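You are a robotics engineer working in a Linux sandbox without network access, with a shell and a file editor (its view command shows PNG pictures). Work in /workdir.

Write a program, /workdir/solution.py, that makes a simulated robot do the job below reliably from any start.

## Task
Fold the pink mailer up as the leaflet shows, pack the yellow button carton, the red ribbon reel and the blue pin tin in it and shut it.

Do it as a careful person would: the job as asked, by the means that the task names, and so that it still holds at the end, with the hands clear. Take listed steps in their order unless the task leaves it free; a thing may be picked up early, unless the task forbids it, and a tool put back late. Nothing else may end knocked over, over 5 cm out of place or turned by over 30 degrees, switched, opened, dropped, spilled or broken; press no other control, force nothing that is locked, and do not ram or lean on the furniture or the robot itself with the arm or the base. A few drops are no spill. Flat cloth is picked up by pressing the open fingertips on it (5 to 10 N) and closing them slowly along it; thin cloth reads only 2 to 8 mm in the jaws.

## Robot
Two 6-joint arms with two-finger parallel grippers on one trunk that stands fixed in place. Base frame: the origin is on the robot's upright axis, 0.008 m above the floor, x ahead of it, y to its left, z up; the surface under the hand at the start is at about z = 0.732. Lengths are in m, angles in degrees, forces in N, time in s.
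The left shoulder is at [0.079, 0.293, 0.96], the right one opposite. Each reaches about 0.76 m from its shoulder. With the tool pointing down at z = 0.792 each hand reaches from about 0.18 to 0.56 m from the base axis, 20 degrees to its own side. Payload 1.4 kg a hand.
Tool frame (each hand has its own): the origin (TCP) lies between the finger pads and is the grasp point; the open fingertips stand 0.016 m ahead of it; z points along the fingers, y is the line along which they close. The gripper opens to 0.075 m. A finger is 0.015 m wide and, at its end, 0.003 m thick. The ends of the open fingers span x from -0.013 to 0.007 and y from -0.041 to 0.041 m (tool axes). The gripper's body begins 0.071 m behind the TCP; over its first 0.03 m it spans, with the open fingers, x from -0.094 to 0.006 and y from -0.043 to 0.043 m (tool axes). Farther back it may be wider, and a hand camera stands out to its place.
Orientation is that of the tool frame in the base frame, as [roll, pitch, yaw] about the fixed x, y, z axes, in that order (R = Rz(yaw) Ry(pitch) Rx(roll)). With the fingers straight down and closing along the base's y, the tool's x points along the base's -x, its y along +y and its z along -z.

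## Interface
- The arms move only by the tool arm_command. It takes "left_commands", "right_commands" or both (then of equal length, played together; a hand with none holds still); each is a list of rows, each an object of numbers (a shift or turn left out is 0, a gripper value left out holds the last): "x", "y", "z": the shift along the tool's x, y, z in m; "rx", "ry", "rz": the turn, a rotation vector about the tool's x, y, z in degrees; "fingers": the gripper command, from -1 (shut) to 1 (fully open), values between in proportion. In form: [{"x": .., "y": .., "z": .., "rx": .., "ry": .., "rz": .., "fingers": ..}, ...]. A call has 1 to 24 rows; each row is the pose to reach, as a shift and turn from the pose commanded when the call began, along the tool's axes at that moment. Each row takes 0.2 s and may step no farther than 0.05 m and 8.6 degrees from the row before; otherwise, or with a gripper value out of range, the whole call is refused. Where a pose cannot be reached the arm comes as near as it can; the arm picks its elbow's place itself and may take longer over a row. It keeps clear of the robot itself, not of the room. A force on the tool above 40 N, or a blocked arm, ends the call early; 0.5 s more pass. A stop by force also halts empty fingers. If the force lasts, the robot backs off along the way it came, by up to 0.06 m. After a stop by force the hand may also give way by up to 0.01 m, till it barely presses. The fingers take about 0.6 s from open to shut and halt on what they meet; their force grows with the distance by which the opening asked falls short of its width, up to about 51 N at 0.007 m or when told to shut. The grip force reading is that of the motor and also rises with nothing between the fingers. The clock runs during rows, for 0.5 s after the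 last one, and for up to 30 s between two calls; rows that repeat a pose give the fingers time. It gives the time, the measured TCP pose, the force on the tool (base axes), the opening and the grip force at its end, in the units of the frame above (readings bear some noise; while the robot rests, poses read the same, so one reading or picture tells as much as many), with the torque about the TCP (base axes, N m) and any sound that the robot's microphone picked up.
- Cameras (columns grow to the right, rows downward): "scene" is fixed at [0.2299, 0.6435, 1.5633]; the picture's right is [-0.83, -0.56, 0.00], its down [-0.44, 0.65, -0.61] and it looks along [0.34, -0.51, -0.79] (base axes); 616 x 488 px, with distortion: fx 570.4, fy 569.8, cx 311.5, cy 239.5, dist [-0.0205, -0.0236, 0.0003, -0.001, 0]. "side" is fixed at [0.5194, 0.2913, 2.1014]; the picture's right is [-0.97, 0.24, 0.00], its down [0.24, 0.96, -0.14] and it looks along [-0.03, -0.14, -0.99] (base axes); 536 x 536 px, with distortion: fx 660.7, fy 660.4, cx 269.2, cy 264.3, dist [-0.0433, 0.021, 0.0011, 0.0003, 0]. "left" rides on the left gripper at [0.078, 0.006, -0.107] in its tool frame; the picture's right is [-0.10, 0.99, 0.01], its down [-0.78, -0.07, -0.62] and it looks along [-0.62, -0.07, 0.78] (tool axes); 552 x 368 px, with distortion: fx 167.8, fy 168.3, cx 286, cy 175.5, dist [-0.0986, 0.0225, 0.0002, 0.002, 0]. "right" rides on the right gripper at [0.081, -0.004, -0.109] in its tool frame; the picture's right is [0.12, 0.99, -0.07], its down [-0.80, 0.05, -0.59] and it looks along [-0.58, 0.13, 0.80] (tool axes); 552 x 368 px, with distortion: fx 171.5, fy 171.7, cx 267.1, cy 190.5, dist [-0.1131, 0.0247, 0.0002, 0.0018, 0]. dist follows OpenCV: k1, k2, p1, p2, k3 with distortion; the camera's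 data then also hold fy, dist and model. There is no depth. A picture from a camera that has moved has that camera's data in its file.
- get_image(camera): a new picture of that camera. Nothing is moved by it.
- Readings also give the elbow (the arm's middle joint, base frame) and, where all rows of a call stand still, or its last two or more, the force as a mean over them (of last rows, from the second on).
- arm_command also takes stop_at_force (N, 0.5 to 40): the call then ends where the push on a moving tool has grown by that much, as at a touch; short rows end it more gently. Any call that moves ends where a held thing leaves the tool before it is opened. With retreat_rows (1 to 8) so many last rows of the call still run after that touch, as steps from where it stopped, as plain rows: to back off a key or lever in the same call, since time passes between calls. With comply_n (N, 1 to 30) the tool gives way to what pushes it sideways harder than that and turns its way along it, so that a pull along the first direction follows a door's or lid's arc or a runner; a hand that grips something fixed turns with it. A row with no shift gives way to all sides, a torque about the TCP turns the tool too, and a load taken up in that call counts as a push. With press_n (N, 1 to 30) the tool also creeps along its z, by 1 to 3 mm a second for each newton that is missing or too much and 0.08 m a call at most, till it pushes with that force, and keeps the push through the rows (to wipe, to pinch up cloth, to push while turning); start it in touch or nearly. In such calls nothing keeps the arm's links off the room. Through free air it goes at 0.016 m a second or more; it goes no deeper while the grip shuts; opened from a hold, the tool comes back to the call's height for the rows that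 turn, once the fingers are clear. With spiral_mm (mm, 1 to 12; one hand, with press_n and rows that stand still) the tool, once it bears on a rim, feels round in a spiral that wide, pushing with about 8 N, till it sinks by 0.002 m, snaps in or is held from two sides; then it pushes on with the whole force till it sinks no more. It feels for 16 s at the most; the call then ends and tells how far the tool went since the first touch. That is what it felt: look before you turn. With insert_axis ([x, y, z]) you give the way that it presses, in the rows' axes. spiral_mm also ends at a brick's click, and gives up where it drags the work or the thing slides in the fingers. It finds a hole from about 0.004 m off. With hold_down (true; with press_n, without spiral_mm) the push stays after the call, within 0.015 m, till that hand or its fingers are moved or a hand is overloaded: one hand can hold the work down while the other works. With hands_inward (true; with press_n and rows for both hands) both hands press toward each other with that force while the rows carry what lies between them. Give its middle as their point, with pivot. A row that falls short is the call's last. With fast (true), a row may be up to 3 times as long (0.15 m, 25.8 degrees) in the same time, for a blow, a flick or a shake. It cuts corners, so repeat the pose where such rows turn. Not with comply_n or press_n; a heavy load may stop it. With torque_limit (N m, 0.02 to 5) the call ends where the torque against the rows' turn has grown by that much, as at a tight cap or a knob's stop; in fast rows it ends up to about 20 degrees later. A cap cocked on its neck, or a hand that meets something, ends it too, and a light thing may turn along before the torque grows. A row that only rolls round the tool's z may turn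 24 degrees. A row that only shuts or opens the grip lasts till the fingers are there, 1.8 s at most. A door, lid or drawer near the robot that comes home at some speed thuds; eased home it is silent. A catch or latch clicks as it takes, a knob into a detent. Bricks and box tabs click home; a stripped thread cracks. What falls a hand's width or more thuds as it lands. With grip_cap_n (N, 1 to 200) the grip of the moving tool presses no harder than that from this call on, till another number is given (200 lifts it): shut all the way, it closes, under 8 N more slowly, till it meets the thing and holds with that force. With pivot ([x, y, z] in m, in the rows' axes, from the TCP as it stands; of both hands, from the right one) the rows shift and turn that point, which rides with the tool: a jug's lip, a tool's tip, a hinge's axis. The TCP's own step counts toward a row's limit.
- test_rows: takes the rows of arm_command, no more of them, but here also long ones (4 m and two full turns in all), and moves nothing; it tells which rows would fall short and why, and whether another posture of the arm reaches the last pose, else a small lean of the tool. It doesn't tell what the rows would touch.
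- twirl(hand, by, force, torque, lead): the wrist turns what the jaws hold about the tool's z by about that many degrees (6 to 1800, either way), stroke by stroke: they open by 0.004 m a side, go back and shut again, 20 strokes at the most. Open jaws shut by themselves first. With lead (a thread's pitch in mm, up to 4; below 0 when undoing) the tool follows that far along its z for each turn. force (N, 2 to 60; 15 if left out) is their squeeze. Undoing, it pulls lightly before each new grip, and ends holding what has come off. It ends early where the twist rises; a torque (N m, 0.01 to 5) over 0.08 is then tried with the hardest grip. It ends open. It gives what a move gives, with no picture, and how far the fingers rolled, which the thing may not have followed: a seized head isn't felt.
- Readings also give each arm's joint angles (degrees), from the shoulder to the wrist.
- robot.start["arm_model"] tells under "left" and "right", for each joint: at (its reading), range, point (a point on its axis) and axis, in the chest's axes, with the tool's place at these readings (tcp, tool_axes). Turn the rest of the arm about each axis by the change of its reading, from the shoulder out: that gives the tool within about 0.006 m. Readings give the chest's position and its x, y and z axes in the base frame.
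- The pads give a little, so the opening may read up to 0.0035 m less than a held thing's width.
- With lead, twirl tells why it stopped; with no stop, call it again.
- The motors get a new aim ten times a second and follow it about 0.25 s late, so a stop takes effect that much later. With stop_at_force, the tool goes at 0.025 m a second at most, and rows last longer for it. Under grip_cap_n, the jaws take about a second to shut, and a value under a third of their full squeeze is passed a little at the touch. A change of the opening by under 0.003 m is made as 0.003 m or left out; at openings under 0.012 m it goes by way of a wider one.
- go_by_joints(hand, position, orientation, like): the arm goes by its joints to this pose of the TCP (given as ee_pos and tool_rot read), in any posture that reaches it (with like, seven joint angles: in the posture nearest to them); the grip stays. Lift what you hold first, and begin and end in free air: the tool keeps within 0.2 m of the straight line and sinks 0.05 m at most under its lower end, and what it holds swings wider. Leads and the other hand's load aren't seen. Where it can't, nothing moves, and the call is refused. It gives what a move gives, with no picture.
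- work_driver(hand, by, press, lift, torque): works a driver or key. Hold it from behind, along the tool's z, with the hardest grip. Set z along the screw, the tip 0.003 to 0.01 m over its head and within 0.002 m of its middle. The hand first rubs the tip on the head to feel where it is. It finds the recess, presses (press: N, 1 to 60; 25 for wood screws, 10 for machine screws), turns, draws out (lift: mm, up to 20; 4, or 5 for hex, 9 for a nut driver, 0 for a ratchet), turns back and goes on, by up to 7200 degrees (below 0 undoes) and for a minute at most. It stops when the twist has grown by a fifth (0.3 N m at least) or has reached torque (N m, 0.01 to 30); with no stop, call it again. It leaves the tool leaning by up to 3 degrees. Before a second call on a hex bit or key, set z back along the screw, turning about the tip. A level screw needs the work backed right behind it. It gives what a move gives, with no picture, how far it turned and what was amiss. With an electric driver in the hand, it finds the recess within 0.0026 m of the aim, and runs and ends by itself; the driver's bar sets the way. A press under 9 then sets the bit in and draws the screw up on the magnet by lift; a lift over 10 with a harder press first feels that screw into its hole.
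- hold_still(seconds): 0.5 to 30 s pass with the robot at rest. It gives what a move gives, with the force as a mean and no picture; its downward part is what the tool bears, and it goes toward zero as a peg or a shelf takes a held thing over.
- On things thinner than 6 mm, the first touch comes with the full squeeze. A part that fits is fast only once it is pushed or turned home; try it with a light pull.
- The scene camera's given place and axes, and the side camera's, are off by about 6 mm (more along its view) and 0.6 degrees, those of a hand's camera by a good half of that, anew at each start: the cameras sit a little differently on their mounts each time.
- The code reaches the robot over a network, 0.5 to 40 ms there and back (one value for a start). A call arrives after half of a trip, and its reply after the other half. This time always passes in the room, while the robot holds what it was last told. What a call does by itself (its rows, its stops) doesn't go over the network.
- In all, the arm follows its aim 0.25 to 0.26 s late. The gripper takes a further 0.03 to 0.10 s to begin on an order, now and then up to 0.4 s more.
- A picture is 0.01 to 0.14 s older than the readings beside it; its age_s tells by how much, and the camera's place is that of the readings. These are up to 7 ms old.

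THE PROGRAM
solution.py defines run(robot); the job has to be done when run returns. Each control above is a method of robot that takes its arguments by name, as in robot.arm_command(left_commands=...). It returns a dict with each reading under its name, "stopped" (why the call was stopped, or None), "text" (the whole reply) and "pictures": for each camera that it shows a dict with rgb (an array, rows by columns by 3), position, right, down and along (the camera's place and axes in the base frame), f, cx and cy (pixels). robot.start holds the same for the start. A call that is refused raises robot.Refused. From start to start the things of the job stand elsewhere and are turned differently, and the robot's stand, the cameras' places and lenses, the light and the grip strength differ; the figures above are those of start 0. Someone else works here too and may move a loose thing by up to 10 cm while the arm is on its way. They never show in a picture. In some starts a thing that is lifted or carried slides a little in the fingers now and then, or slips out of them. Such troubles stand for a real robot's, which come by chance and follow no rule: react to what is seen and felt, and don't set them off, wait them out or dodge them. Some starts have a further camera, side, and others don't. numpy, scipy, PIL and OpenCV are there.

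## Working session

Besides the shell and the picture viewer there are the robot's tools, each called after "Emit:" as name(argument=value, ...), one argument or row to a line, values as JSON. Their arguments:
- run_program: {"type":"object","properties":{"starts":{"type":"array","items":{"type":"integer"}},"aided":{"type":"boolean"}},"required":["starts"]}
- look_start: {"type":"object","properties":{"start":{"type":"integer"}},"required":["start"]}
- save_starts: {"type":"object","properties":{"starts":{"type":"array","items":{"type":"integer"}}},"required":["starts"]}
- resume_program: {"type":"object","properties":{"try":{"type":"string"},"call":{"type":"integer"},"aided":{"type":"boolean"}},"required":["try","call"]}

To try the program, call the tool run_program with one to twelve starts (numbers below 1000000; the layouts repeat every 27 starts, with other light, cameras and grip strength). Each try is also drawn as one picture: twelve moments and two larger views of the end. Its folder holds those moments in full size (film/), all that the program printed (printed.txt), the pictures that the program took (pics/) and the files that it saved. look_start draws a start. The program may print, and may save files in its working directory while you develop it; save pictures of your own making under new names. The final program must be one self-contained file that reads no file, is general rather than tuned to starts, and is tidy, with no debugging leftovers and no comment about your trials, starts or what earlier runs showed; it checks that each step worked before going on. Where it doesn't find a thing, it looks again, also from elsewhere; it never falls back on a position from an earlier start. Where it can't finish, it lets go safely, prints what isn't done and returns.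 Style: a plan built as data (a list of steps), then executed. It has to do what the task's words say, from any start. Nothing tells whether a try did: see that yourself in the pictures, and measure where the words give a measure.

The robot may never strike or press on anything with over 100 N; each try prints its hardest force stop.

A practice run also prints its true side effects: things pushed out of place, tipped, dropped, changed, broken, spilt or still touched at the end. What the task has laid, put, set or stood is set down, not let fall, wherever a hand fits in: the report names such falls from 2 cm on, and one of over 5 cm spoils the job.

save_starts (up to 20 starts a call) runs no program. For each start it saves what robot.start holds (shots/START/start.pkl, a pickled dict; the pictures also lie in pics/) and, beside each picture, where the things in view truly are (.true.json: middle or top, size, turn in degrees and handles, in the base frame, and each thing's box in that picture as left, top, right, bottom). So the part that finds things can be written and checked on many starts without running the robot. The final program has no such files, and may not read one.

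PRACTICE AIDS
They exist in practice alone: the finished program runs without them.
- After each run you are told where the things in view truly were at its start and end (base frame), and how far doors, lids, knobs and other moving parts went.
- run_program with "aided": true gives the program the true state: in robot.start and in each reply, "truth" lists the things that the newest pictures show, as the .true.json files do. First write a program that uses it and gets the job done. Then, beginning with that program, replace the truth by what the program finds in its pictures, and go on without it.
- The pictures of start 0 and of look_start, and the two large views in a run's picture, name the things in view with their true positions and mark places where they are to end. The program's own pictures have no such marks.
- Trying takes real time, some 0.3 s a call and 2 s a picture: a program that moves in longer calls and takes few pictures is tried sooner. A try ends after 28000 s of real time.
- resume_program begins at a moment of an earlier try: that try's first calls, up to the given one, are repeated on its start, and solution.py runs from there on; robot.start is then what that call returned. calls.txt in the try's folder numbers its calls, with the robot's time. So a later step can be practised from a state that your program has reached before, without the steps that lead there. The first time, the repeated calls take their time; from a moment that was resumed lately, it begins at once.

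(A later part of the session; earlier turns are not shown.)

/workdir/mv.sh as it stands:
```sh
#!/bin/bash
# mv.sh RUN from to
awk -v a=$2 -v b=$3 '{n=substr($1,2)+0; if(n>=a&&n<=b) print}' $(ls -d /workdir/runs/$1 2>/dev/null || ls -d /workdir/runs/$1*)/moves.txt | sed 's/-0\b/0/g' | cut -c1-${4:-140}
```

```bash
cd /workdir && cat src/j_lid.py && cat src/z_plan.py
```

```text
from i_packing import *


# ---------------------------------------------------------------- the lid

HINGE = np.array([59, 5, 63.2])
POST = Way((4, 24, 140), leaning(-90, 15, 34))
STOP = Way((67, 34, 32), leaning(0, -9, 46))
BESIDE_LID = Way((-4, 82, 70), leaning(90, 0, 42), 74)


def along(angle):
    """The direction of a panel that has come so far from upright toward the front."""
    return rot(Y, -angle) @ Z


def fold_wing(hand):
    """Sweeps a wing inward, well past square. It is pushed low down, where the lid gives least."""
    def at(angle, push=0):
        give, height, radius = (interp(angle, (0, 12, 50, 100, 150), values) for values in (
            (lid - 4, lid + 6, lid + 8, 0, -9), (36, 36, 36, 48, 52), (40, 40, 40, 37, 37)))
        swung = rot(Z, angle)
        place = HINGE + 77 * Y + height * along(give) + swung @ (3, radius, 0)
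        axes = leaning(interp(angle, (0, 120), (55, 70)), interp(angle, (0, 70, 150), (-15, -5, 35)), 52)
        return Way(place, axes, 0, -push * swung @ X)

    lid = hand.job.mailer.folds['lid']
    hand.swing(at(0).but((20, 42, 36)))
    hand.go(at(0).but(20 * X), speed=90)
    hand.follow([at(0)] + [at(angle, 2.8) for angle in (12, 26, 40, 55, 70, 85, 100)], within=8)
    hand.follow([at(angle, 2.5) for angle in (115, 130, 142, 151)], within=4)
    hand.job.wait(SETTING_TIME)
    hand.go(*(at(angle) for angle in (135, 115, 95, 80)), at(80).but((0, 60, 10)), speed=70)
    hand.park()
    hand.job.expect({f'{hand.side} wing': 88})
    hand.job.look(f'{hand.side} wing')


def bend_tuck(hand):
    """Takes the tuck flap by its faces and rolls it toward the front, leaving the lid upright."""
    def at(lid, tuck, gap=0, twist=0):
        place = HINGE + 51 * Y + 114.6 * along(lid - 1) + 23 * along(lid + tuck - 1)
        return Way(place, leaning(-90, lid + tuck, 56), gap, torque=-twist * Y)

    now = hand.job.mailer.folds['lid'], hand.job.mailer.folds['tuck']
    hand.swing(at(*now, 40).back(75))
    hand.go(at(*now, 40), speed=80)
    hand.go(at(*now, 12), at(*now), grip=35)
    if not 1 < hand.width < 8:
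        raise Trouble('the tuck flap is not between the fingers')
    hand.go(*(at(*stage, twist=.2) for stage in np.linspace(now, (-26, 106), 6)[1:]), spin=45)
    hand.job.wait(2 * SETTING_TIME)
    hand.go(at(-14, 86), at(-3, 68), at(-3, 68, 24), at(-3, 68, 24).back(75), speed=80, spin=50)
    hand.park()
    hand.job.expect({'lid': -4, 'tuck': 59})
    hand.job.look('lid', 'tuck')


def straddle(lid, tuck, on_tuck=0, on_lid=0, gap=None):
    """One finger outside the tuck flap, the other on the lid's back."""
    pitch, inward = max(-8, lid - 32), along(lid + 90)
    reach = 114.6 * along(lid) + 40 * along(lid + tuck) - HALF_CARD * along(lid + tuck + 90)
    gap = gap or (reach @ inward + HALF_CARD) / (along(pitch + 90) @ inward)
    return one_finger(HINGE + reach, leaning(-90, pitch, 45), gap, X, on_tuck * along(lid + tuck + 90) + on_lid * inward)


def lower_lid(hand):
    """Bends the tuck flap past square and brings the lid down with it held so.

    The other hand first keeps the lid from falling forward, then the box from sliding back.
    """
    job, other = hand.job, hand.other
    lid, tuck = job.mailer.folds['lid'] - 4, job.mailer.folds['tuck']
    over = straddle(lid, tuck, gap=65)
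    other.swing(POST.but((-40, 90, 20)))
    hand.swing(over.but((0, 90, 35)))
    job.check()
    other.go(POST.but(-30 * X), POST, speed=90)
    hand.go(over.but(30 * Z), over.but(8 * Z), speed=80)
    stages = (lid, tuck + 6, 1), (0, 76, 2.5), (0, 88, 3.5), (0, 99, 4), (-2, 108, 4), (-5, 116, 4)
    hand.follow([straddle(*stage, gap=65) for stage in stages], within=7, grip=25)
    other.go(POST.but(-30 * X), POST.but((-40, 150, 0)), speed=120)
    other.park()
    with suppress(OutOfReach):
        other.go(STOP.but((32, 80, 35)), STOP.but(28 * X), STOP, speed=60)
    hand.follow([straddle(0, 116, 4, gap=56)] + [straddle(angle, 115, 3, 2.5) for angle in range(0, 71, 10)], within=7)


def raise_lid(hand):
    """Lifts a lid whose tuck flap has missed the box, with the fingertips under that flap."""
    def under(angle, push=0):
        inward = along(angle + tuck + 90)
        place = HINGE - 22 * Y + 114.6 * along(angle - 3) + 40 * along(angle + tuck - 3)
        return Way(place + interp(angle, (0, 55), (3, 28)) * inward, leaning(-90, 50, 24), 0, -push * inward)

    lid, tuck = hand.job.mailer.folds['lid'], hand.job.mailer.folds['tuck']
    hand.swing(under(lid).but((-30, 110, 30)))
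    hand.go(under(lid).but((-45, 0, 10)), under(lid).but(-10 * X), speed=90)
    hand.go(*(under(angle, 2) for angle in np.linspace(lid, -50, 9)), speed=70)
    hand.job.wait(2 * SETTING_TIME)
    hand.go(under(-20), under(0), under(22), under(22).but(80 * Y), speed=80)
    hand.park()
    hand.job.expect({'lid': 4, 'tuck': 45})
    hand.job.look('lid', 'tuck')
    if hand.job.mailer.folds['lid'] > 20:
        raise Trouble('the lid has not come up')


def tucked(mailer):
    return mailer.folds['lid'] + mailer.folds['tuck'] > 150


def gape(mailer, view):
    """How wide a band of shade shows between the lid and the nearer side wall."""
    side = np.sign((view.eye - mailer.origin) @ rot(Z, mailer.yaw) @ Y)
    strip = np.array(list(product(range(-45, -14, 5), side * np.arange(60, 90), [HINGE[2] + HALF_CARD])))
    colour, plain = view.colours(mailer.origin + strip @ rot(Z, mailer.yaw).T)
    return 30 * np.mean(plain & (colour[:, 2] < np.percentile(colour[:, 2], 90) - .15))


def shut_lid(hand):
    """Brings the lid down and presses it home."""
    def on_lid(lid, pitch, gap, push, radius=78):
        place = HINGE + radius * along(lid) - HALF_CARD * along(lid + 90)
        return one_finger(place, leaning(-90, pitch, 45), gap, -X, push * along(lid + 90))

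    job = hand.job
    if tucked(job.mailer):
        hand.swing(on_lid(50, 3, 72, 0).but(30 * Z))
    else:
        lower_lid(hand)
        hand.go(on_lid(73, 22, 50, 3), on_lid(75, 8, 58, 3), on_lid(78, 5, 72, 3), keep=True)
        hand.other.let_go()
    for stage in (84, 3, 72, 4, 86), (91, 3, 72, 6, 92), (91, 3, 72, 12, 92):
        hand.go(on_lid(*stage))
    job.wait(2 * SETTING_TIME)
    hand.go(*(on_lid(angle, 3, 72, 0, 92) for angle in (90, 80, 60, 40)), on_lid(40, 3, 72, 0, 92).but((0, 90, 40)))
    hand.park()
    job.wait(SETTING_TIME)
    job.expect({'lid': 91, 'tuck': 89})
    close_views = [view for name, view in zip(job.poses, job.look('lid', 'tuck')) if name in HANDS]
    return 'the lid gapes' if min(gape(job.mailer, view) for view in close_views) > 3 else None
from j_lid import *


# ---------------------------------------------------------------- the plan

@dataclass
class Step:
    """what: in words. hold: how the other hand holds the mailer. goal: fold -> its least angle."""
    what: str
    action: callable
    side: str = None
    details: tuple = ()
    hold: Way = None
    goal: dict = field(default_factory=dict)
    tries: int = 4


def side_steps(side):
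    folded = {f'{side} outer': 80}
    return [Step(f'make room for the {side} wall', make_room, side, (FOR_SIDE_WALL[side],), CLAMP),
            Step(f'roll the {side} wall over', roll_side, side, hold=CLAMP, goal=folded),
            Step(f'lock the {side} wall', lock_side, side, hold=CLAMP, goal=folded)]


PLAN = [
    Step('find the mailer', calibrate),
    Step('slide the blank within reach', slide_blank, tries=5),
    Step('lift the front wall off the table', lift_front, 'left', goal={'front': 10}, tries=14),
    Step('fold the front wall up', fold_front, 'right', hold=ON_BASE, goal={'front': 70}),
    Step('make room for the back wall', make_room, 'right', (FOR_BACK_WALL,), CLAMP),
    Step('lift the back wall off the table', lift_back, 'right', hold=CLAMP, goal={'back': 15}),
    Step('make room for the ears', make_room, 'right', (FOR_EARS,), CLAMP),
    Step('fold the back wall up', fold_back, 'left', hold=ON_FLAP, goal={'back': 70}),
    *(Step(f'fold the {side} {wall} ear in', fold_ear, side, (wall,), ON_FLAP, {f'{side} {wall} ear': 72})
      for side in HANDS for wall in ('back', 'front')),
    *side_steps('right'),
    *side_steps('left'),
    Step('move the box between the arms', make_room, 'left', (FOR_PACKING,), CLAMP),
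    *(Step(f'pack the {thing.name}', pack, 'right', (thing, leeway), tries=8)
      for thing, leeway in zip(THINGS, (14, 14, np.inf))),
    *(Step(f'see that the {thing.name} still lies right', pack, 'right', (thing, np.inf)) for thing in THINGS[:-1]),
    *(Step(f'fold the {side} lid wing in', fold_wing, side, hold=CLAMP, goal={f'{side} wing': 76})
      for side in reversed(HANDS)),
    Step('bend the tuck flap', bend_tuck, 'left', hold=CLAMP, goal={'tuck': 45}),
    Step('shut the lid', shut_lid, 'right', goal={'lid': 82}, tries=6),
]
REOPEN = Step('open the lid again', raise_lid, 'right', hold=BESIDE_LID)
FOLDS = list(dict.fromkeys(name for step in PLAN for name in step.goal))
MENDABLE = fold_front, fold_back, fold_ear, roll_side, fold_wing, bend_tuck


def shortfall(job, step, leeway=0):
    """What is amiss with the step's folds, in words; None if nothing is."""
    for name, least in step.goal.items():
        if job.mailer.folds[name] < least - leeway:
            return f'the {name} crease stands at {job.mailer.folds[name]:.0f} degrees'
    return None


def attempt(job, step):
    if not step.side:
        return step.action(job)
    hand = job.hands[step.side]
    if step.hold is not ON_FLAP:
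        hold(hand, None)
    hold(hand.other, step.hold)
    hold(hand, None)
    if not step.hold:
        hand.other.park()
    job.loose |= set(step.goal)
    return step.action(hand, *step.details) or shortfall(job, step)


def clear_hands(job):
    for hand in sorted(job.hands.values(), key=lambda hand: hand.holding is not None):
        with suppress(Trouble):
            hand.let_go()


def repairs(job, done):
    """The steps to do again: those whose folds have come undone, and the placing of a shifted mailer."""
    if not done or not job.spot or tucked(job.mailer):
        return []
    shifted = job.mailer.apart(job.spot) > 50
    placing = [step for step in done if shifted and step.action in (slide_blank, make_room)][-1:]
    if job.mailer.folds['lid'] > 20:
        return [REOPEN, *placing, done[-1]] if done[-1].action is bend_tuck else []
    return [step for step in done if step.action in MENDABLE and shortfall(job, step, 18)] + placing


def carry_out(job, step, done=()):
    """Tries a step till it is seen to have worked. Gives what was amiss last, or None."""
    for left in reversed(range(step.tries)):
        try:
            amiss = attempt(job, step)
        except Trouble as trouble:
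            amiss = str(trouble)
            clear_hands(job)
        if not amiss:
            return None
        print(f'{step.what}: {amiss}')
        if job.spot:
            with suppress(Trouble):
                job.look(*(name for name in FOLDS if name in job.loose))
        if left and any(carry_out(job, repair) for repair in repairs(job, done)):
            break
    return amiss


def run(robot):
    job = Job(robot)
    for number, step in enumerate(PLAN):
        if carry_out(job, step, PLAN[:number]):
            clear_hands(job)
            print('Not done:', '; '.join(left.what for left in PLAN[number:]))
            return
    print('The mailer is folded, packed and shut.')
```

```bash
cd /workdir && cat solution.py && cat stub.sh && cat src/hooks.py && cat build.py
```

```text
import sys; sys.path[:0]=['/workdir/src']
import hooks, j_lid
def run(robot):
    if robot.start['clock']>700:
        good=j_lid.straddle; low=j_lid.lower_lid
        def bad(hand):
            j_lid.straddle=lambda lid,tuck,*a,**k: good(lid,min(tuck,80),*a,**k)
            j_lid.lower_lid=low
            try: low(hand)
            finally: j_lid.straddle=good
        j_lid.lower_lid=bad
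    hooks.REOPEN.tries=1
    hooks.PLAN[-1].tries=2; hooks.main(robot,'114')
#!/bin/bash
# stub.sh ARGS: solution.py becomes the development stub
printf "import sys; sys.path[:0]=['/workdir/src']\nimport hooks\ndef run(robot): hooks.main(robot,$1)\n" > /workdir/solution.py
"""development only: logging against the truth, saving, resuming"""
import pickle,glob,time,traceback,sys,copy
import z_plan as Zp
from z_plan import *
import f_job, e_hand
np.set_printoptions(precision=1,suppress=True,linewidth=220)
NAME={'front wall':'front','back wall':'back','tuck flap':'tuck'}
for w in HANDS: NAME.update({f'{w} outer wall':f'{w} outer',f'{w} wall top':f'{w} top',f'{w} inner wall':f'{w} inner',f'{w} lid wing':f'{w} wing'})
def short(k): p=k.split(); return k if len(p)==1 else p[0][0].upper()+(p[1][0]+p[2] if len(p)==3 else p[1])
f0=lambda v,n=0:','.join(f'{x:.{n}f}' for x in v)
class Spy:
    def __init__(s,robot):
        s.r=robot; s.start=robot.start; s.Refused=getattr(robot,'Refused',KeyError); s.n=s.k=0; s.T={}; s.ang={}; s.told={}; s.off=None; s.note(robot.start)
    def note(s,o):
        if 'clock' in o: s.last=o
        for t in o.get('truth',[]):
            n=t['name'].replace('pink mailer ',''); s.T[n]=t
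            if 'now' in t: s.ang[NAME.get(n,n)]=t['now']
    def __getattr__(s,k):
        if k.startswith('__'): raise AttributeError(k)
        def f(**kw):
            o=getattr(s.r,k)(**kw); s.n+=1
            if k=='test_rows':
                if 'short' in o['text']: log('SHORT',o['text'][:130])
                return o
            s.note(o)
            for p in o.get('pictures',{}).values(): p['n']=s.k; s.k+=1
            extra={k:v for k,v in o.items() if k not in s.start and 'allow a turn' not in k and 'mean force' not in k and k not in('stops so far','truth','taken')}
            if extra: log('EXTRA',extra)
            return o
        return f
SPY=None; JOB=None; OVERRIDE=False; SAVE=True
def log(*a): print(f"#{SPY.n} {SPY.last['clock']:.0f}s",*a,file=open('log.txt','a'))
def true_mailer():
    t=SPY.T['pink mailer']; m=Mailer(np.array(t['centre'])*1000,t['yaw']+90).folded(SPY.ang)
    if SPY.off: m=replace(m,origin=to_own(m.origin),yaw=m.yaw+SPY.off[1].yaw-SPY.off[0].yaw)
    return m
def to_own(p): a,b=SPY.off; return b.origin+rot(Z,b.yaw-a.yaw)@(p-a.origin)
def changes():
    new={k:v for k,v in SPY.ang.items() if abs(v-SPY.told.get(k,0))>(1 if 'top' in k else 2.5)}; SPY.told.update(new); return ' '.join(f'{short(k)}={v:.0f}' for k,v in sorted(new.items()))
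_look,_play,_fit,_attempt=Job.look,Job.play,f_job.fit,Zp.attempt
Q=[0]
def fit_(*a): r=_fit(*a); Q[0]=r[1]; return r
f_job.fit=fit_
def slim(v): return dict(picture={k:x for k,x in v.picture.items() if k!='rgb'},pose=v.pose,slack=v.slack,rods=v.rods,cast=v.cast)
def look(job,*scans,**kw):
    before=job.mailer; views=_look(job,*scans,**kw); m=job.mailer; t=None
    if SPY.T:
        if not SPY.off: SPY.off=(true_mailer(),before)
        t=true_mailer(); bad={k:t.folds[k] for k in m.folds if abs(m.folds[k]-t.folds[k])>6}; d=np.r_[(m.origin-t.origin)[:2],m.yaw-t.yaw]
        if bad or abs(d).max()>1.9 or Q[0]<.65: log(f'  look q{Q[0]:.2f}',f0(d,1),*[f'{short(k)} {m.folds[k]:.0f}/{v:.0f}' for k,v in bad.items()])
        if OVERRIDE and bad: job.mailer=job.frame=m.folded(bad)
    if SAVE: pickle.dump(dict(n=SPY.n,views=[slim(v) for v in views],before=before,after=m,true=t,scans=scans,loose=set(job.loose),T=SPY.T,off=SPY.off),open('looks.pkl','ab'))
    return views
def play(job,tracks,grip=None):
    try: _play(job,tracks,grip)
    finally:
        out=[]
        for h in tracks:
            tip,_,pv,sp=h.true(h.angles); give=np.hstack([cross(sp,tip-pv),50*sp])/1000/STIFFNESS[:,None]; eff=np.linalg.lstsq(give,h.load+h.goal-h.angles,rcond=.02)[0][:3]@h.frame
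            out.append(f"{h.side[0]} {f0((tip-job.frame.origin)@h.frame)} e{f0((tip-h.true(h.goal)[0])@h.frame)} f{f0(eff)} g{h.width:.0f}")
        fr=[f for f in traceback.extract_stack() if '/src/' in f.filename and f.filename.split('/')[-1][0] in 'ghij' and 'hooks' not in f.filename]
        c=''
        if SPY.off: t=true_mailer(); c='c'+f0(np.r_[(t.origin-job.frame.origin)@rot(Z,job.frame.yaw),t.yaw-job.frame.yaw])
        print(f"#{SPY.n}",f'{fr[-1].name}:{fr[-1].lineno}' if fr else '-',*out,c,changes(),file=open('moves.txt','a'))
def attempt(job,step):
    a0=dict(SPY.ang); r='?'
    try: r=_attempt(job,step); return r
    except Exception as e: r=repr(e)[:150]+str([f'{f.name}:{f.lineno}' for f in traceback.extract_tb(e.__traceback__) if 'hooks' not in f.filename][1:4]); raise
    finally:
        m=job.mailer
        log(f'[{PLAN.index(step) if step in PLAN else ""}]',step.action.__name__,step.side or '',*[d for d in step.details if isinstance(d,str)],'FAIL '+r if r else 'ok',f0(np.r_[m.origin[:2],m.yaw]) if m else '',*[f'{short(k)}={v:.0f}' for k,v in SPY.ang.items() if abs(v-a0.get(k,0))>2.5])
Job.look,Job.play,Zp.attempt=look,play,attempt
import g_survey
_gfit,_cal=g_survey.fit,Arm.calibrate
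def gfit(*a):
    r=_gfit(*a); v=a[1][-1]; print(f'fit q{r[1]:.2f}',f0(turn(v.axes@v.pose[0].T),1),f0(v.eye-v.pose[1]),file=open('cal.txt','a')); return r
def cal(s,sights): r=_cal(s,sights); print(f'  cal {r:.2f}',file=open('cal.txt','a')); return r
g_survey.fit,Arm.calibrate=gfit,cal
_table=Table.__init__
def table(s,blank,views): pickle.dump((blank,[slim(v) for v in views]),open('table.pkl','wb')); _table(s,blank,views)
Table.__init__=table
def save(job,i):
    r,job.robot=job.robot,None; pickle.dump(dict(job=job,i=i,clock=SPY.last['clock'],spy={k:getattr(SPY,k) for k in('n','T','ang','told','off')},holding={s:[k for k,v in vars(Zp).items() if v is h.holding][0] if h.holding else None for s,h in job.hands.items()}),open('states.pkl','ab')); job.robot=r
def pickles(f):
    f=open(f,'rb')
    while True:
        try: yield pickle.load(f)
        except EOFError: return
def begin(robot,run=None):
    global SPY,JOB
    SPY=Spy(robot)
    if robot.start['clock']<1: JOB=Job(SPY); return JOB,0
    q=np.array(robot.start['left_joint angles'])[JOINTS]
    d=min((d for f in glob.glob(f'/workdir/runs/{run}*/states.pkl') for d in pickles(f)),key=lambda d:abs(d['clock']-robot.start['clock'])+10*abs(d['job'].hands['left'].readings-q).sum())
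    JOB=d['job']; JOB.robot=SPY; vars(JOB).setdefault('fallen',set()); SPY.__dict__.update(d['spy']); SPY.note(robot.start); log('resumed',d['i'],d['clock'],f0(JOB.hands['left'].readings-q,1))
    for s,k in d['holding'].items(): JOB.hands[s].holding=k and vars(Zp)[k]
    return JOB,d['i']
def main(robot,run=None,until=99,override=False,tries=None,plan=None):
    global OVERRIDE; OVERRIDE=override
    job,i=begin(robot,run); t=time.time()
    try:
        for i,step in list(enumerate(PLAN))[i:until] if plan is None else enumerate(plan,i):
            if tries: step.tries=min(step.tries,tries if step.tries<6 else 8)
            if Zp.carry_out(job,step,PLAN[:i]): log('GAVE UP'); break
            save(job,i+1)
    except Exception: log('CRASH',traceback.format_exc()[-700:])
    log('end real %.0f cpu %.0f'%(time.time()-t,time.process_time())); return job
import glob,re
parts=[]
for f in sorted(glob.glob('/workdir/src/?_*.py')):
    parts.append(re.sub(r'\Afrom \w+ import \*\n+','',open(f).read()).rstrip('\n'))
open('/workdir/solution.py','w').write('\n\n\n'.join(parts)+'\n')
```

```bash
cd /workdir && cat src/e_hand.py && cat src/f_job.py
```

```text
from d_vision import *


# ---------------------------------------------------------------- moving a hand

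ROW_TIME = .2
ROW_KEYS = ('x', 'y', 'z', 'rx', 'ry', 'rz', 'fingers')
TRUNK = np.array([(x, y, 832, 20) for x in (110, 150) for y in range(-400, 401, 25)])


def leaning(yaw, pitch, lean):
    """Tool axes. At yaw 0 the jaws close along v and the camera is toward the robot; at yaw -90
    it is outward. Pitch tips the wrist toward the robot, lean tips it outward."""
    return rot(Y, -pitch) @ rot(X, -lean) @ rot(Z, yaw) @ np.diag([-1, 1, -1])


@dataclass(eq=False)
class Way:
    """A pose of the fingertips, their gap, and the force (N) and torque (N m) to exert there."""
    place: tuple
    axes: np.ndarray
    gap: float = 0
    force: tuple = (0, 0, 0)
    torque: tuple = (0, 0, 0)

    def but(self, shift=0, **changes):
        return replace(self, place=np.add(self.place, shift), **changes)

    def back(self, distance):
        """Drawn back along the fingers, exerting nothing."""
        return Way(self.place - distance * self.axes[:, 2], self.axes, self.gap)

    def turned(self, by, about):
        return replace(self, place=about + rotation(by) @ (self.place - about), axes=rotation(by) @ self.axes)


def one_finger(place, axes, gap, toward, force=0 * Z, torque=0 * Z):
    """The pose with one fingertip at the place and the other on the given side of it."""
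    half = np.sign(axes[:, 1] @ toward) * axes[:, 1] * gap / 2
    return Way(place + half, axes, gap, force, cross(force, half) / 1000 + torque)


PARK = Way((0, 190, 130), leaning(0, 20, 20))


class Hand(Arm):
    """Drives a soft arm: the joints are sent past their aim by as much as they will lag."""

    def __init__(self, job, side):
        super().__init__(job.robot.start, side)
        self.job, self.side, self.sign = job, side, 1 if side == 'left' else -1
        self.mirror = np.diag([1, self.sign, 1])
        self.sent, self.in_step = tool_pose(job.robot.start, side), True
        self.goal, self.readings, self.gap, self.width = self.home, self.home, 75, 75
        self.running, self.load, self.bias = np.zeros((3, 6))
        self.holding = None

    @property
    def other(self):
        return self.job.hands[OTHER[self.side]]

    @property
    def angles(self):
        return self.readings + self.errors['play'] * self.running

    @property
    def lag(self):
        return norm(self.true(self.goal)[0] - self.true(self.angles)[0])

    @property
    def frame(self):
        return rot(Z, self.job.frame.yaw) @ self.mirror

    def in_room(self, way):
        return self.job.frame.origin + self.frame @ way.place, self.frame @ way.axes @ self.mirror

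    def from_room(self, tip, axes, gap=0):
        return Way((tip - self.job.frame.origin) @ self.frame, self.frame.T @ axes @ self.mirror, gap)

    def here(self):
        return self.from_room(*self.true(self.goal)[:2], self.gap)

    def posture(self, way):
        """The joint angles that come nearest to a pose, and by how much they miss it."""
        tip, axes = self.in_room(way)
        starts = (np.r_[self.home[:5], roll] for roll in (0, -90, 90))
        return min((self.solve(tip, axes, start) for start in starts), key=lambda found: found[1])

    def rows(self, track):
        """The command for a track of (joint angles, gap, further angles that bear the load)."""
        start, start_axes = self.sent
        rows = []
        for (goal, self.gap, self.load), (coming, _, _) in zip(track, track[1:] + track[-1:]):
            self.running, self.goal = np.clip(self.running + (goal - self.goal) / .15, -1, 1), goal
            haste = (coming - goal) * (0, 0, 0, .8, .6, .6)
            aim = goal + self.load + self.lead(goal, self.running) + haste
            tip, axes, _, _ = self.chain(np.clip(aim, *self.limits + [[.5], [-.5]]))
            self.sent = tip - TIP * axes[:, 2], axes
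            row = np.r_[(self.sent[0] - start) @ start_axes / 1000, turn(start_axes.T @ axes),
                        np.clip(self.gap / 37.5 - 1, -1, 1)]
            rows.append(dict(zip(ROW_KEYS, row.tolist())))
        return rows

    def reach(self, tip, axes, angles):
        angles, miss = self.solve(tip, axes, angles)
        if miss > 10:
            raise OutOfReach(f'the {self.side} hand cannot reach that far')
        return angles

    def bearing(self, way, angles):
        """How far the joints must be sent past their aim to exert a pose's force and torque."""
        tip, _, pivots, spindles = self.true(angles)
        moments = cross(tip - pivots, self.frame @ way.force) / 1000 + self.sign * self.frame @ way.torque
        return dot(moments, spindles) / STIFFNESS + self.bias

    def track(self, ways, speed=50, spin=35, keep=False):
        """Straight lines through the poses. keep: the bias that was learnt goes on."""
        self.bias = self.bias * keep
        (tip, axes, _, _), angles, gap, load = self.true(self.goal), self.goal, self.gap, self.load
        track = []
        for way in ways:
            end, end_axes = self.in_room(way)
            swing = turn(end_axes @ axes.T)
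            time = max(norm(end - tip) / speed, norm(swing) / spin, abs(way.gap - gap) / 100,
                       abs(self.reach(end, end_axes, angles) - angles)[2] / 40,
                       norm(self.bearing(way, angles) - load) / 45)
            shares = np.linspace(0, 1, int(time / ROW_TIME) + 2)[1:]
            path = [angles := self.reach(tip + s * (end - tip), rotation(s * swing) @ axes, angles)
                    for s in shares]
            end_load = self.bearing(way, angles)
            track += [(step, gap + s * (way.gap - gap), load + s * (end_load - load))
                      for step, s in zip(path, shares)]
            tip, axes, gap, load = end, end_axes, way.gap, end_load
        return track

    def go(self, *ways, grip=None, **how):
        self.job.play({self: self.track(ways, **how)}, grip)

    def swing(self, way):
        """Through free air to a pose, curving round the mailer, the other arm and the trunk."""
        (tip, axes), start = self.in_room(way), self.true(self.goal)[0]
        change = self.reach(tip, axes, self.posture(way)[0]) - self.goal
        rods = self.other.rods(self.other.angles, self.other.width)
        balls = np.vstack([TRUNK, self.job.mailer.balls()] + [
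            np.c_[rods[:, :3] * s + rods[:, 3:6] * (1 - s), rods[:, 6]] for s in np.linspace(0, 1, 6)])

        def path(bulge, shares):
            for s in shares:
                angles = self.goal + s * change
                place = start + s * (tip - start) + np.sin(np.pi * s) * self.frame @ bulge
                yield self.solve(place, self.true(angles)[1], angles)[0]

        def risk(bulge):
            return norm(bulge) + sum(max(0, 25 - clearance(self.rods(angles, way.gap), balls)) ** 2
                                     for angles in path(bulge, np.arange(.1, 1, .115)))

        bulge = 0 * Z if risk(0 * Z) < 50 else min(product((0, -50), (0, 60), (0, 60)), key=risk)
        count = max(*abs(change) / (6, 6, 6, 7, 7, 9), norm(tip - start) / 35) + norm(bulge) / 25 + 3
        shares = (1 - np.cos(np.linspace(0, np.pi, int(count))[1:])) / 2
        self.bias = 0 * self.bias
        self.job.play({self: [(angles, self.gap + s * (way.gap - self.gap), (1 - s) * self.load)
                              for angles, s in zip(path(bulge, shares), shares)]})

    def creep(self, way):
        """Comes to a pose with every joint running one way, and takes out the lag on the way."""
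        end = self.reach(*self.in_room(way), self.goal)
        change, run_up = end - self.goal, np.array([.4, .4, .4, .8, .8, .8])
        far = end - np.sign(change) * np.maximum(abs(change), 2.5 * run_up)
        near = end - np.sign(change) * np.maximum(.35 * abs(change), run_up)
        path = np.r_[np.linspace(self.goal, far, 3)[1:], np.linspace(far, near, 6)[1:]]
        self.job.play({self: [(angles, way.gap, 0 * end) for angles in path]})
        self.bias = np.clip(self.goal - self.angles, -2 * run_up, 2 * run_up)
        self.job.play({self: [(near + s * (end - near), way.gap, s * self.bias) for s in (.25, .5, .75, 1)]})

    def follow(self, ways, limit=12, within=5, grip=None):
        """Goes from pose to pose against a load, leaning in by as much as the fingertips lag."""
        for way in ways:
            for _ in range(4):
                self.go(way, speed=60, keep=True, grip=grip)
                lag, (tip, _, pivots, spindles) = self.goal - self.angles, self.true(self.angles)
                give = np.hstack([cross(spindles, tip - pivots), 50 * spindles]) / 1000 / STIFFNESS[:, None]
                if norm(np.linalg.lstsq(give, self.load + lag, rcond=.02)[0][:3]) > limit:
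                    raise Trouble(f'the {self.side} hand is caught on something')
                self.bias = self.bias + .6 * lag
                if self.lag < within:
                    break
                self.running = np.clip(self.running + lag / .3, -1, 1)

    def press(self, way, force):
        self.go(way, *(way.but(force=-share * force * Z) for share in (.3, .65, 1)))
        self.running = 0 * self.running
        self.job.play({self: [(self.goal, self.gap, self.load)]})

    def park(self):
        if norm(self.here().place - PARK.place) > 15:
            self.swing(PARK)
        if not self.in_step:
            self.job.take(self.job.robot.go_by_joints(
                hand=self.side, position=(self.sent[0] / 1000).tolist(),
                orientation=Rotation.from_matrix(self.sent[1]).as_euler('xyz', degrees=True).tolist()))
            self.in_step = True

    def let_go(self):
        """Stops pushing, opens the jaws if they hold something, backs off and parks."""
        self.goal, self.load = self.angles, self.goal + self.load - self.angles
        here = self.here()
        free = here.but(gap=min(self.width + 30, 75) if self.width > self.gap + 1 else self.gap)
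        self.holding = None
        self.go(here, here, free)
        with suppress(OutOfReach):
            self.go(free.back(50).but(50 * Z), speed=100)
        self.park()
from e_hand import *


# ---------------------------------------------------------------- the robot and what it knows

class Job:
    """Both hands, the cameras, and the mailer as it was last seen."""

    def __init__(self, robot):
        self.robot = robot
        self.hands = {side: Hand(self, side) for side in HANDS}
        self.poses = {name: pose_of(picture) for name, picture in robot.start['pictures'].items()}
        self.casts = dict.fromkeys(self.poses, 0)
        self.mailer = self.frame = self.spot = self.table = None
        self.loose = set()      # the creases that are broken in and free to swing
        self.fallen = set()     # the things that have slipped, and are to be set down anew
        self.clicks = 0

    def take(self, reply):
        for side, hand in self.hands.items():
            hand.readings = np.array(reply[f'{side}_joint angles'])[JOINTS]
            hand.width = 1000 * reply[f'{side}_grip_width']
        self.clicks += str(reply.get('heard')).count('click')
        return reply

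    def wait(self, seconds):
        self.take(self.robot.hold_still(seconds=seconds))

    def command(self, tracks, grip):
        before = {hand: dict(vars(hand)) for hand in tracks}
        rows = {f'{hand.side}_commands': hand.rows(track) for hand, track in tracks.items()}
        try:
            if 'fall short' in (verdict := self.robot.test_rows(**rows)['text']):
                raise Trouble(verdict)
            return self.take(self.robot.arm_command(**rows, fast=True, **{'grip_cap_n': grip} if grip else {}))
        except (Trouble, self.robot.Refused) as refusal:
            for hand, state in before.items():
                vars(hand).update(state)
            raise OutOfReach(str(refusal)) from refusal

    def play(self, tracks, grip=None):
        """Runs the hands' tracks together."""
        count, done = max(map(len, tracks.values())), 0
        tracks = {hand: track + track[-1:] * (count - len(track)) for hand, track in tracks.items()}
        while done < count:
            reply = self.command({hand: track[done:done + 24] for hand, track in tracks.items()}, grip)
            stopped = reply['stopped'] or ''
            halted = [hand for side, hand in self.hands.items()
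                      if stopped or f'{side} hand out of reach' in reply['text']]
            for hand in halted:
                tracks.setdefault(hand, [(hand.goal, hand.gap, hand.load)] * count)
                hand.sent, hand.in_step = tool_pose(reply, hand.side), False
                hand.goal, hand.load = hand.angles, 0 * hand.load
            if 'left the tool' in stopped:
                done += int(stopped.split()[3]) - 1
            elif halted or max(hand.lag for hand in tracks) > 35:
                raise Trouble(stopped or 'a hand was held up on its way')
            else:
                done += 24

    def view(self, name, slack=None):
        picture = self.robot.get_image(camera=name)['pictures'][name]
        rods = np.vstack([hand.rods(hand.angles, hand.width)[2 * (side == name):]
                          for side, hand in self.hands.items()])
        if name in self.hands:
            pose, usual = self.hands[name].camera(self.hands[name].angles), (.4, 1.2)
        else:
            pose, usual = self.poses[name], (.02, .3)
        return View(picture, pose, slack or usual, rods, self.casts[name])

    def expect(self, folds):
        self.mailer = self.mailer.folded(folds)
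        self.loose |= set(folds)

    def settle(self, folds):
        self.mailer = self.mailer.folded(folds)
        self.loose -= set(folds)

    def look(self, *in_doubt):
        """Finds the mailer anew, and tries all angles for the folds that are in doubt."""
        views = [self.view(name) for name in self.poses]
        slack = np.r_[10, 10, 5, [4 * (name in self.loose) for name in self.mailer.folds]]

        def recognise(mailer):
            mailer, quality, _ = fit(mailer, views, slack, (16, 10, 6, 4, 2))
            for name in in_doubt:
                mailer, quality, _ = fit(scan_fold(mailer, views, name), views, slack, (10, 6, 4, 2))
            return mailer, quality

        found = recognise(self.mailer)
        if found[1] < .6:
            found = max(found, recognise(scan_place(self.mailer, views, 120, 36)), key=lambda f: f[1])
        if found[1] < .35:
            raise Trouble('the mailer is not in sight')
        self.mailer = self.frame = found[0]
        return views

    def check(self, margin=12):
        """Looks once more just before a touch, in case the mailer has been moved."""
        before = self.frame
        self.look()
        if self.frame.apart(before) > margin:
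            raise Trouble('the mailer has been moved')
```

```bash
cd /workdir && grep -n "def lower_lid" -A22 tmp/solution114.py; grep -n "def shut_lid" -A28 tmp/solution114.py; ls runs | tail -5; ./mv.sh 126 1170 1500 | tail -60
```

```text
1632:def lower_lid(hand):
1633-    """Bends the tuck flap past square against the other hand, and brings the lid down with it held so."""
1634-    job, other = hand.job, hand.other
1635-    lid, tuck = job.mailer.folds['lid'] - 4, job.mailer.folds['tuck']
1636-    over = straddle(lid, tuck, gap=65)
1637-    other.swing(POST.but((-40, 90, 20)))
1638-    hand.swing(over.but((0, 90, 35)))
1639-    job.check()
1640-    other.go(POST.but(-30 * X), POST, speed=90)
1641-    hand.go(over.but(30 * Z), over.but(8 * Z), speed=80)
1642-    stages = (lid + 2, tuck + 6, 1), (4, tuck + 8, 1.5), (7, 75, 2.5), (6, 86, 3.5), (6, 96, 4)
1643-    hand.follow([straddle(*stage, gap=65) for stage in stages], grip=25)
1644-    other.go(POST.but(-30 * X), POST.but((-40, 150, 0)), speed=120)
1645-    hand.follow([straddle(angle, interp(angle, (10, 40, 70), (106, 112, 112)), 3, 2.5) for angle in range(10, 71, 10)])
1646-
1647-
1648-def shut_lid(hand):
1649-    """Brings the lid down and presses it home."""
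1650-    def on_lid(lid, pitch, gap, push, radius=78):
1651-        place = HINGE + radius * along(lid) - HALF_CARD * along(lid + 90)
1652-        return one_finger(place, leaning(-90, pitch, 45), gap, -X, push * along(lid + 90))
1653-
1654-    job = hand.job
1648:def shut_lid(hand):
1649-    """Brings the lid down and presses it home."""
1650-    def on_lid(lid, pitch, gap, push, radius=78):
1651-        place = HINGE + radius * along(lid) - HALF_CARD * along(lid + 90)
1652-        return one_finger(place, leaning(-90, pitch, 45), gap, -X, push * along(lid + 90))
1653-
1654-    job = hand.job
1655-    if job.mailer.folds['lid'] < 64:
1656-        lower_lid(hand)
1657-        hand.go(on_lid(73, 22, 50, 3), on_lid(75, 8, 58, 3), on_lid(78, 5, 72, 3), keep=True)
1658-    else:
1659-        hand.swing(on_lid(50, 3, 72, 0).but(30 * Z))
1660-    for stage in (84, 3, 72, 4, 86), (91, 3, 72, 6, 92), (91, 3, 72, 12, 92):
1661-        hand.go(on_lid(*stage))
1662-    job.wait(2 * SETTING_TIME)
1663-    hand.go(*(on_lid(angle, 3, 72, 0, 92) for angle in (90, 80, 60, 40)), on_lid(40, 3, 72, 0, 92).but((0, 90, 40)))
1664-    hand.other.park()
1665-    hand.park()
1666-    job.wait(SETTING_TIME)
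1667-    job.expect({'lid': 91, 'tuck': 89})
1668-    job.look('lid')
1669-
1670-
1671-# ---------------------------------------------------------------- the plan
1672-
1673-@dataclass
1674-class Step:
1675-    """what: in words. hold: how the other hand holds the mailer. goal: fold -> its least angle."""
1676-    what: str
122_start37
123_start37
124_start37
125_start37
126_start37
#1274 hold:33 l -5,130,120 e-1,1,-2 f1,-1,1 g72 c1,-1,0,0 
#1280 hold:35 l -8,92,80 e-4,0,-1 f1,0,0 g72 c2,-1,0,0 
#1282 hold:36 l -8,86,62 e-4,4,-8 f1,-2,-17 g72 c3,-3,0,0 
#1284 hold:36 l -8,85,62 e-4,3,-8 f1,-1,-17 g72 c3,-3,0,0 
#1290 raise_lid:97 r -98,94,119 e-2,1,-1 f1,0,-1 g0 c4,-1,0,0 
#1292 raise_lid:98 r -76,-17,91 e1,0,0 f0,0,-1 g0 c4,-1,0,0 
#1296 raise_lid:99 r 155,-16,178 e5,1,6 f1,0,0 g0 c4,-1,0,0 lid=-45 tuck=35
#1299 raise_lid:101 r -20,64,171 e-1,1,-4 f0,1,1 g0 c4,-1,0,0 lid=-8 tuck=47
#1301 raise_lid:102 r -1,190,130 e-1,0,0 f0,0,0 g0 c4,-1,0,0 
#1307 hold:20 l -12,83,66 e0,-2,3 f0,0,0 g72 c-1,-4,0,0 
#1309 hold:20 l -7,119,152 e4,2,2 f-1,0,-1 g72 c-2,-4,0,0 
#1311 hold:20 l -1,190,131 e-1,0,1 f0,0,-1 g0 c-2,-4,0,0 
#1317 hold:24 r -67,73,106 e-2,0,-1 f0,0,0 g49 c-3,-2,0,0 
#1323 hold:26 r -67,40,28 e-2,2,-2 f0,0,0 g49 c-1,-1,0,0 
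#1325 hold:27 r -60,38,31 e-1,0,1 f0,0,-1 g3 c-1,-1,0,0 
#1327 hold:30 r -62,40,28 e-3,2,-2 f0,-1,-12 g3 c-1,-1,0,0 
#1329 hold:30 r -62,39,29 e-3,1,-1 f0,-1,-12 g3 c-1,-1,0,0 
#1335 bend_tuck:46 l 29,119,224 e-1,1,-1 f1,0,-1 g40 c0,1,0,0 
#1337 bend_tuck:47 l 56,56,191 e-3,0,-3 f1,0,0 g40 c0,1,0,0 
#1339 bend_tuck:48 l 59,56,192 e1,0,-3 f-1,0,2 g2 c0,1,0,0 
#1341 bend_tuck:51 l 87,54,172 e-2,-2,2 f0,0,1 g2 c2,0,0,-1 back=86 lid=-17 tuck=101
#1344 bend_tuck:53 l 12,121,209 e4,3,3 f0,-1,0 g24 c2,0,0,-1 back=89 lid=-2 tuck=60
#1346 bend_tuck:54 l 1,190,130 e1,0,0 f0,0,0 g0 c2,0,0,-1 
#1352 hold:20 r -58,36,31 e2,-1,3 f0,-1,-1 g33 c-1,1,0,0 Rtop=93
#1354 hold:20 r -57,68,119 e3,-3,4 f0,0,-1 g33 c-1,1,0,0 
#1356 hold:20 r 1,190,129 e1,0,-1 f0,0,0 g0 c-1,1,0,0 
#1362 lower_lid:75 l -37,115,160 e-1,1,0 f0,-1,0 g0 c-3,-2,0,0 
#1364 lower_lid:76 r 64,92,233 e0,-3,2 f0,1,0 g64 c-3,-2,0,0 
#1370 lower_lid:78 l 4,25,139 e0,1,-1 f0,-1,0 g0 c-1,0,0,0 
#1372 lower_lid:79 r 60,5,197 e-4,0,-7 f0,1,2 g64 c0,0,0,0 
#1374 lower_lid:81 r 59,5,188 e-2,0,-4 f0,0,0 g64 c3,-1,0,-3 lid=4 tuck=66
#1376 lower_lid:81 r 53,8,185 e0,3,1 f0,0,-2 g64 c7,-2,0,-6 lid=7
#1378 lower_lid:81 r 50,8,172 e-1,3,-5 f0,0,-3 g64 c9,-1,0,-8 tuck=86
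#1380 lower_lid:81 r 55,5,171 e3,0,3 f1,1,-4 g64 c9,-1,0,-8 
#1382 lower_lid:81 r 62,0,170 e6,-5,6 f1,1,-4 g64 c9,-1,0,-8 tuck=91
#1384 lower_lid:81 r 56,3,162 e0,-2,-2 f1,1,-3 g64 c14,-3,0,-5 lid=13 tuck=100
#1386 lower_lid:81 r 60,6,161 e-3,1,1 f2,0,-4 g64 c17,-4,0,-5 
#1388 lower_lid:82 l -35,177,139 e1,3,-1 f0,-1,1 g0 c18,-4,0,-5 
#1390 lower_lid:83 l -1,191,130 e-1,1,0 f1,-1,0 g0 c18,-4,0,-5 
#1392 lower_lid:85 l 79,34,36 e12,0,4 f-2,0,-1 g0 c14,-6,0,-2 lid=10
#1394 lower_lid:86 r 47,7,155 e-3,2,-3 f2,0,-3 g56 c14,-6,0,-1 lid=16 tuck=107
#1396 lower_lid:86 r 30,5,155 e-11,0,-5 f1,1,-2 g41 c13,-6,0,-1 lid=20 tuck=102
#1398 lower_lid:86 r 30,6,155 e-11,1,-5 f2,1,-2 g38 c13,-6,0,-1 
#1400 lower_lid:86 r 37,5,161 e-4,0,1 f2,0,-3 g38 c13,-6,0,-1 lid=14
#1402 lower_lid:86 r 23,5,151 e-2,0,0 f2,0,-2 g41 c13,-6,0,-1 lid=24 tuck=99
#1404 lower_lid:86 r 13,6,140 e1,1,-1 f2,0,-2 g45 c13,-6,0,-1 lid=32
#1406 lower_lid:86 r 2,6,129 e2,1,-1 f2,0,-2 g45 c13,-6,0,-1 lid=41
#1408 lower_lid:86 r -9,6,118 e2,1,-1 f2,-1,-2 g45 c13,-6,0,-1 lid=49 tuck=95
#1410 lower_lid:86 r -17,6,106 e2,1,1 f3,-1,-2 g44 c13,-6,0,-1 lid=58
#1412 lower_lid:86 r -23,5,95 e2,0,3 f4,-2,-3 g44 c13,-6,0,-1 lid=63
#1414 lower_lid:86 r -28,2,80 e1,-3,4 f4,-2,-3 g44 c16,-3,0,-1 lid=71
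#1416 shut_lid:132 r -45,4,79 e8,-1,1 f-1,0,-2 g72 c12,-5,0,1 lid=76 tuck=61
#1418 shut_lid:133 l 77,34,36 e1,0,0 f0,0,0 g0 c12,-5,0,1 
#1420 shut_lid:133 l 83,71,124 e3,1,4 f0,-1,-2 g0 c10,-6,0,1 
#1422 shut_lid:133 l -2,191,130 e-2,1,0 f1,-1,0 g0 c10,-6,0,1 
#1424 shut_lid:135 r -60,8,68 e2,3,-4 f-2,0,-3 g72 c9,-6,0,2 lid=86 tuck=56
#1426 shut_lid:135 r -64,2,64 e5,-3,3 f-1,1,-6 g72 c9,-6,0,2 tuck=51
#1428 shut_lid:135 r -64,4,61 e5,-1,0 f-1,2,-11 g72 c9,-6,0,2 tuck=44
#1431 shut_lid:137 r -34,94,172 e1,-1,-1 f0,0,1 g72 c9,-6,0,2 lid=54 tuck=48
#1433 shut_lid:138 r -2,193,127 e-2,3,-3 f0,0,1 g13 c9,-6,0,2 
```

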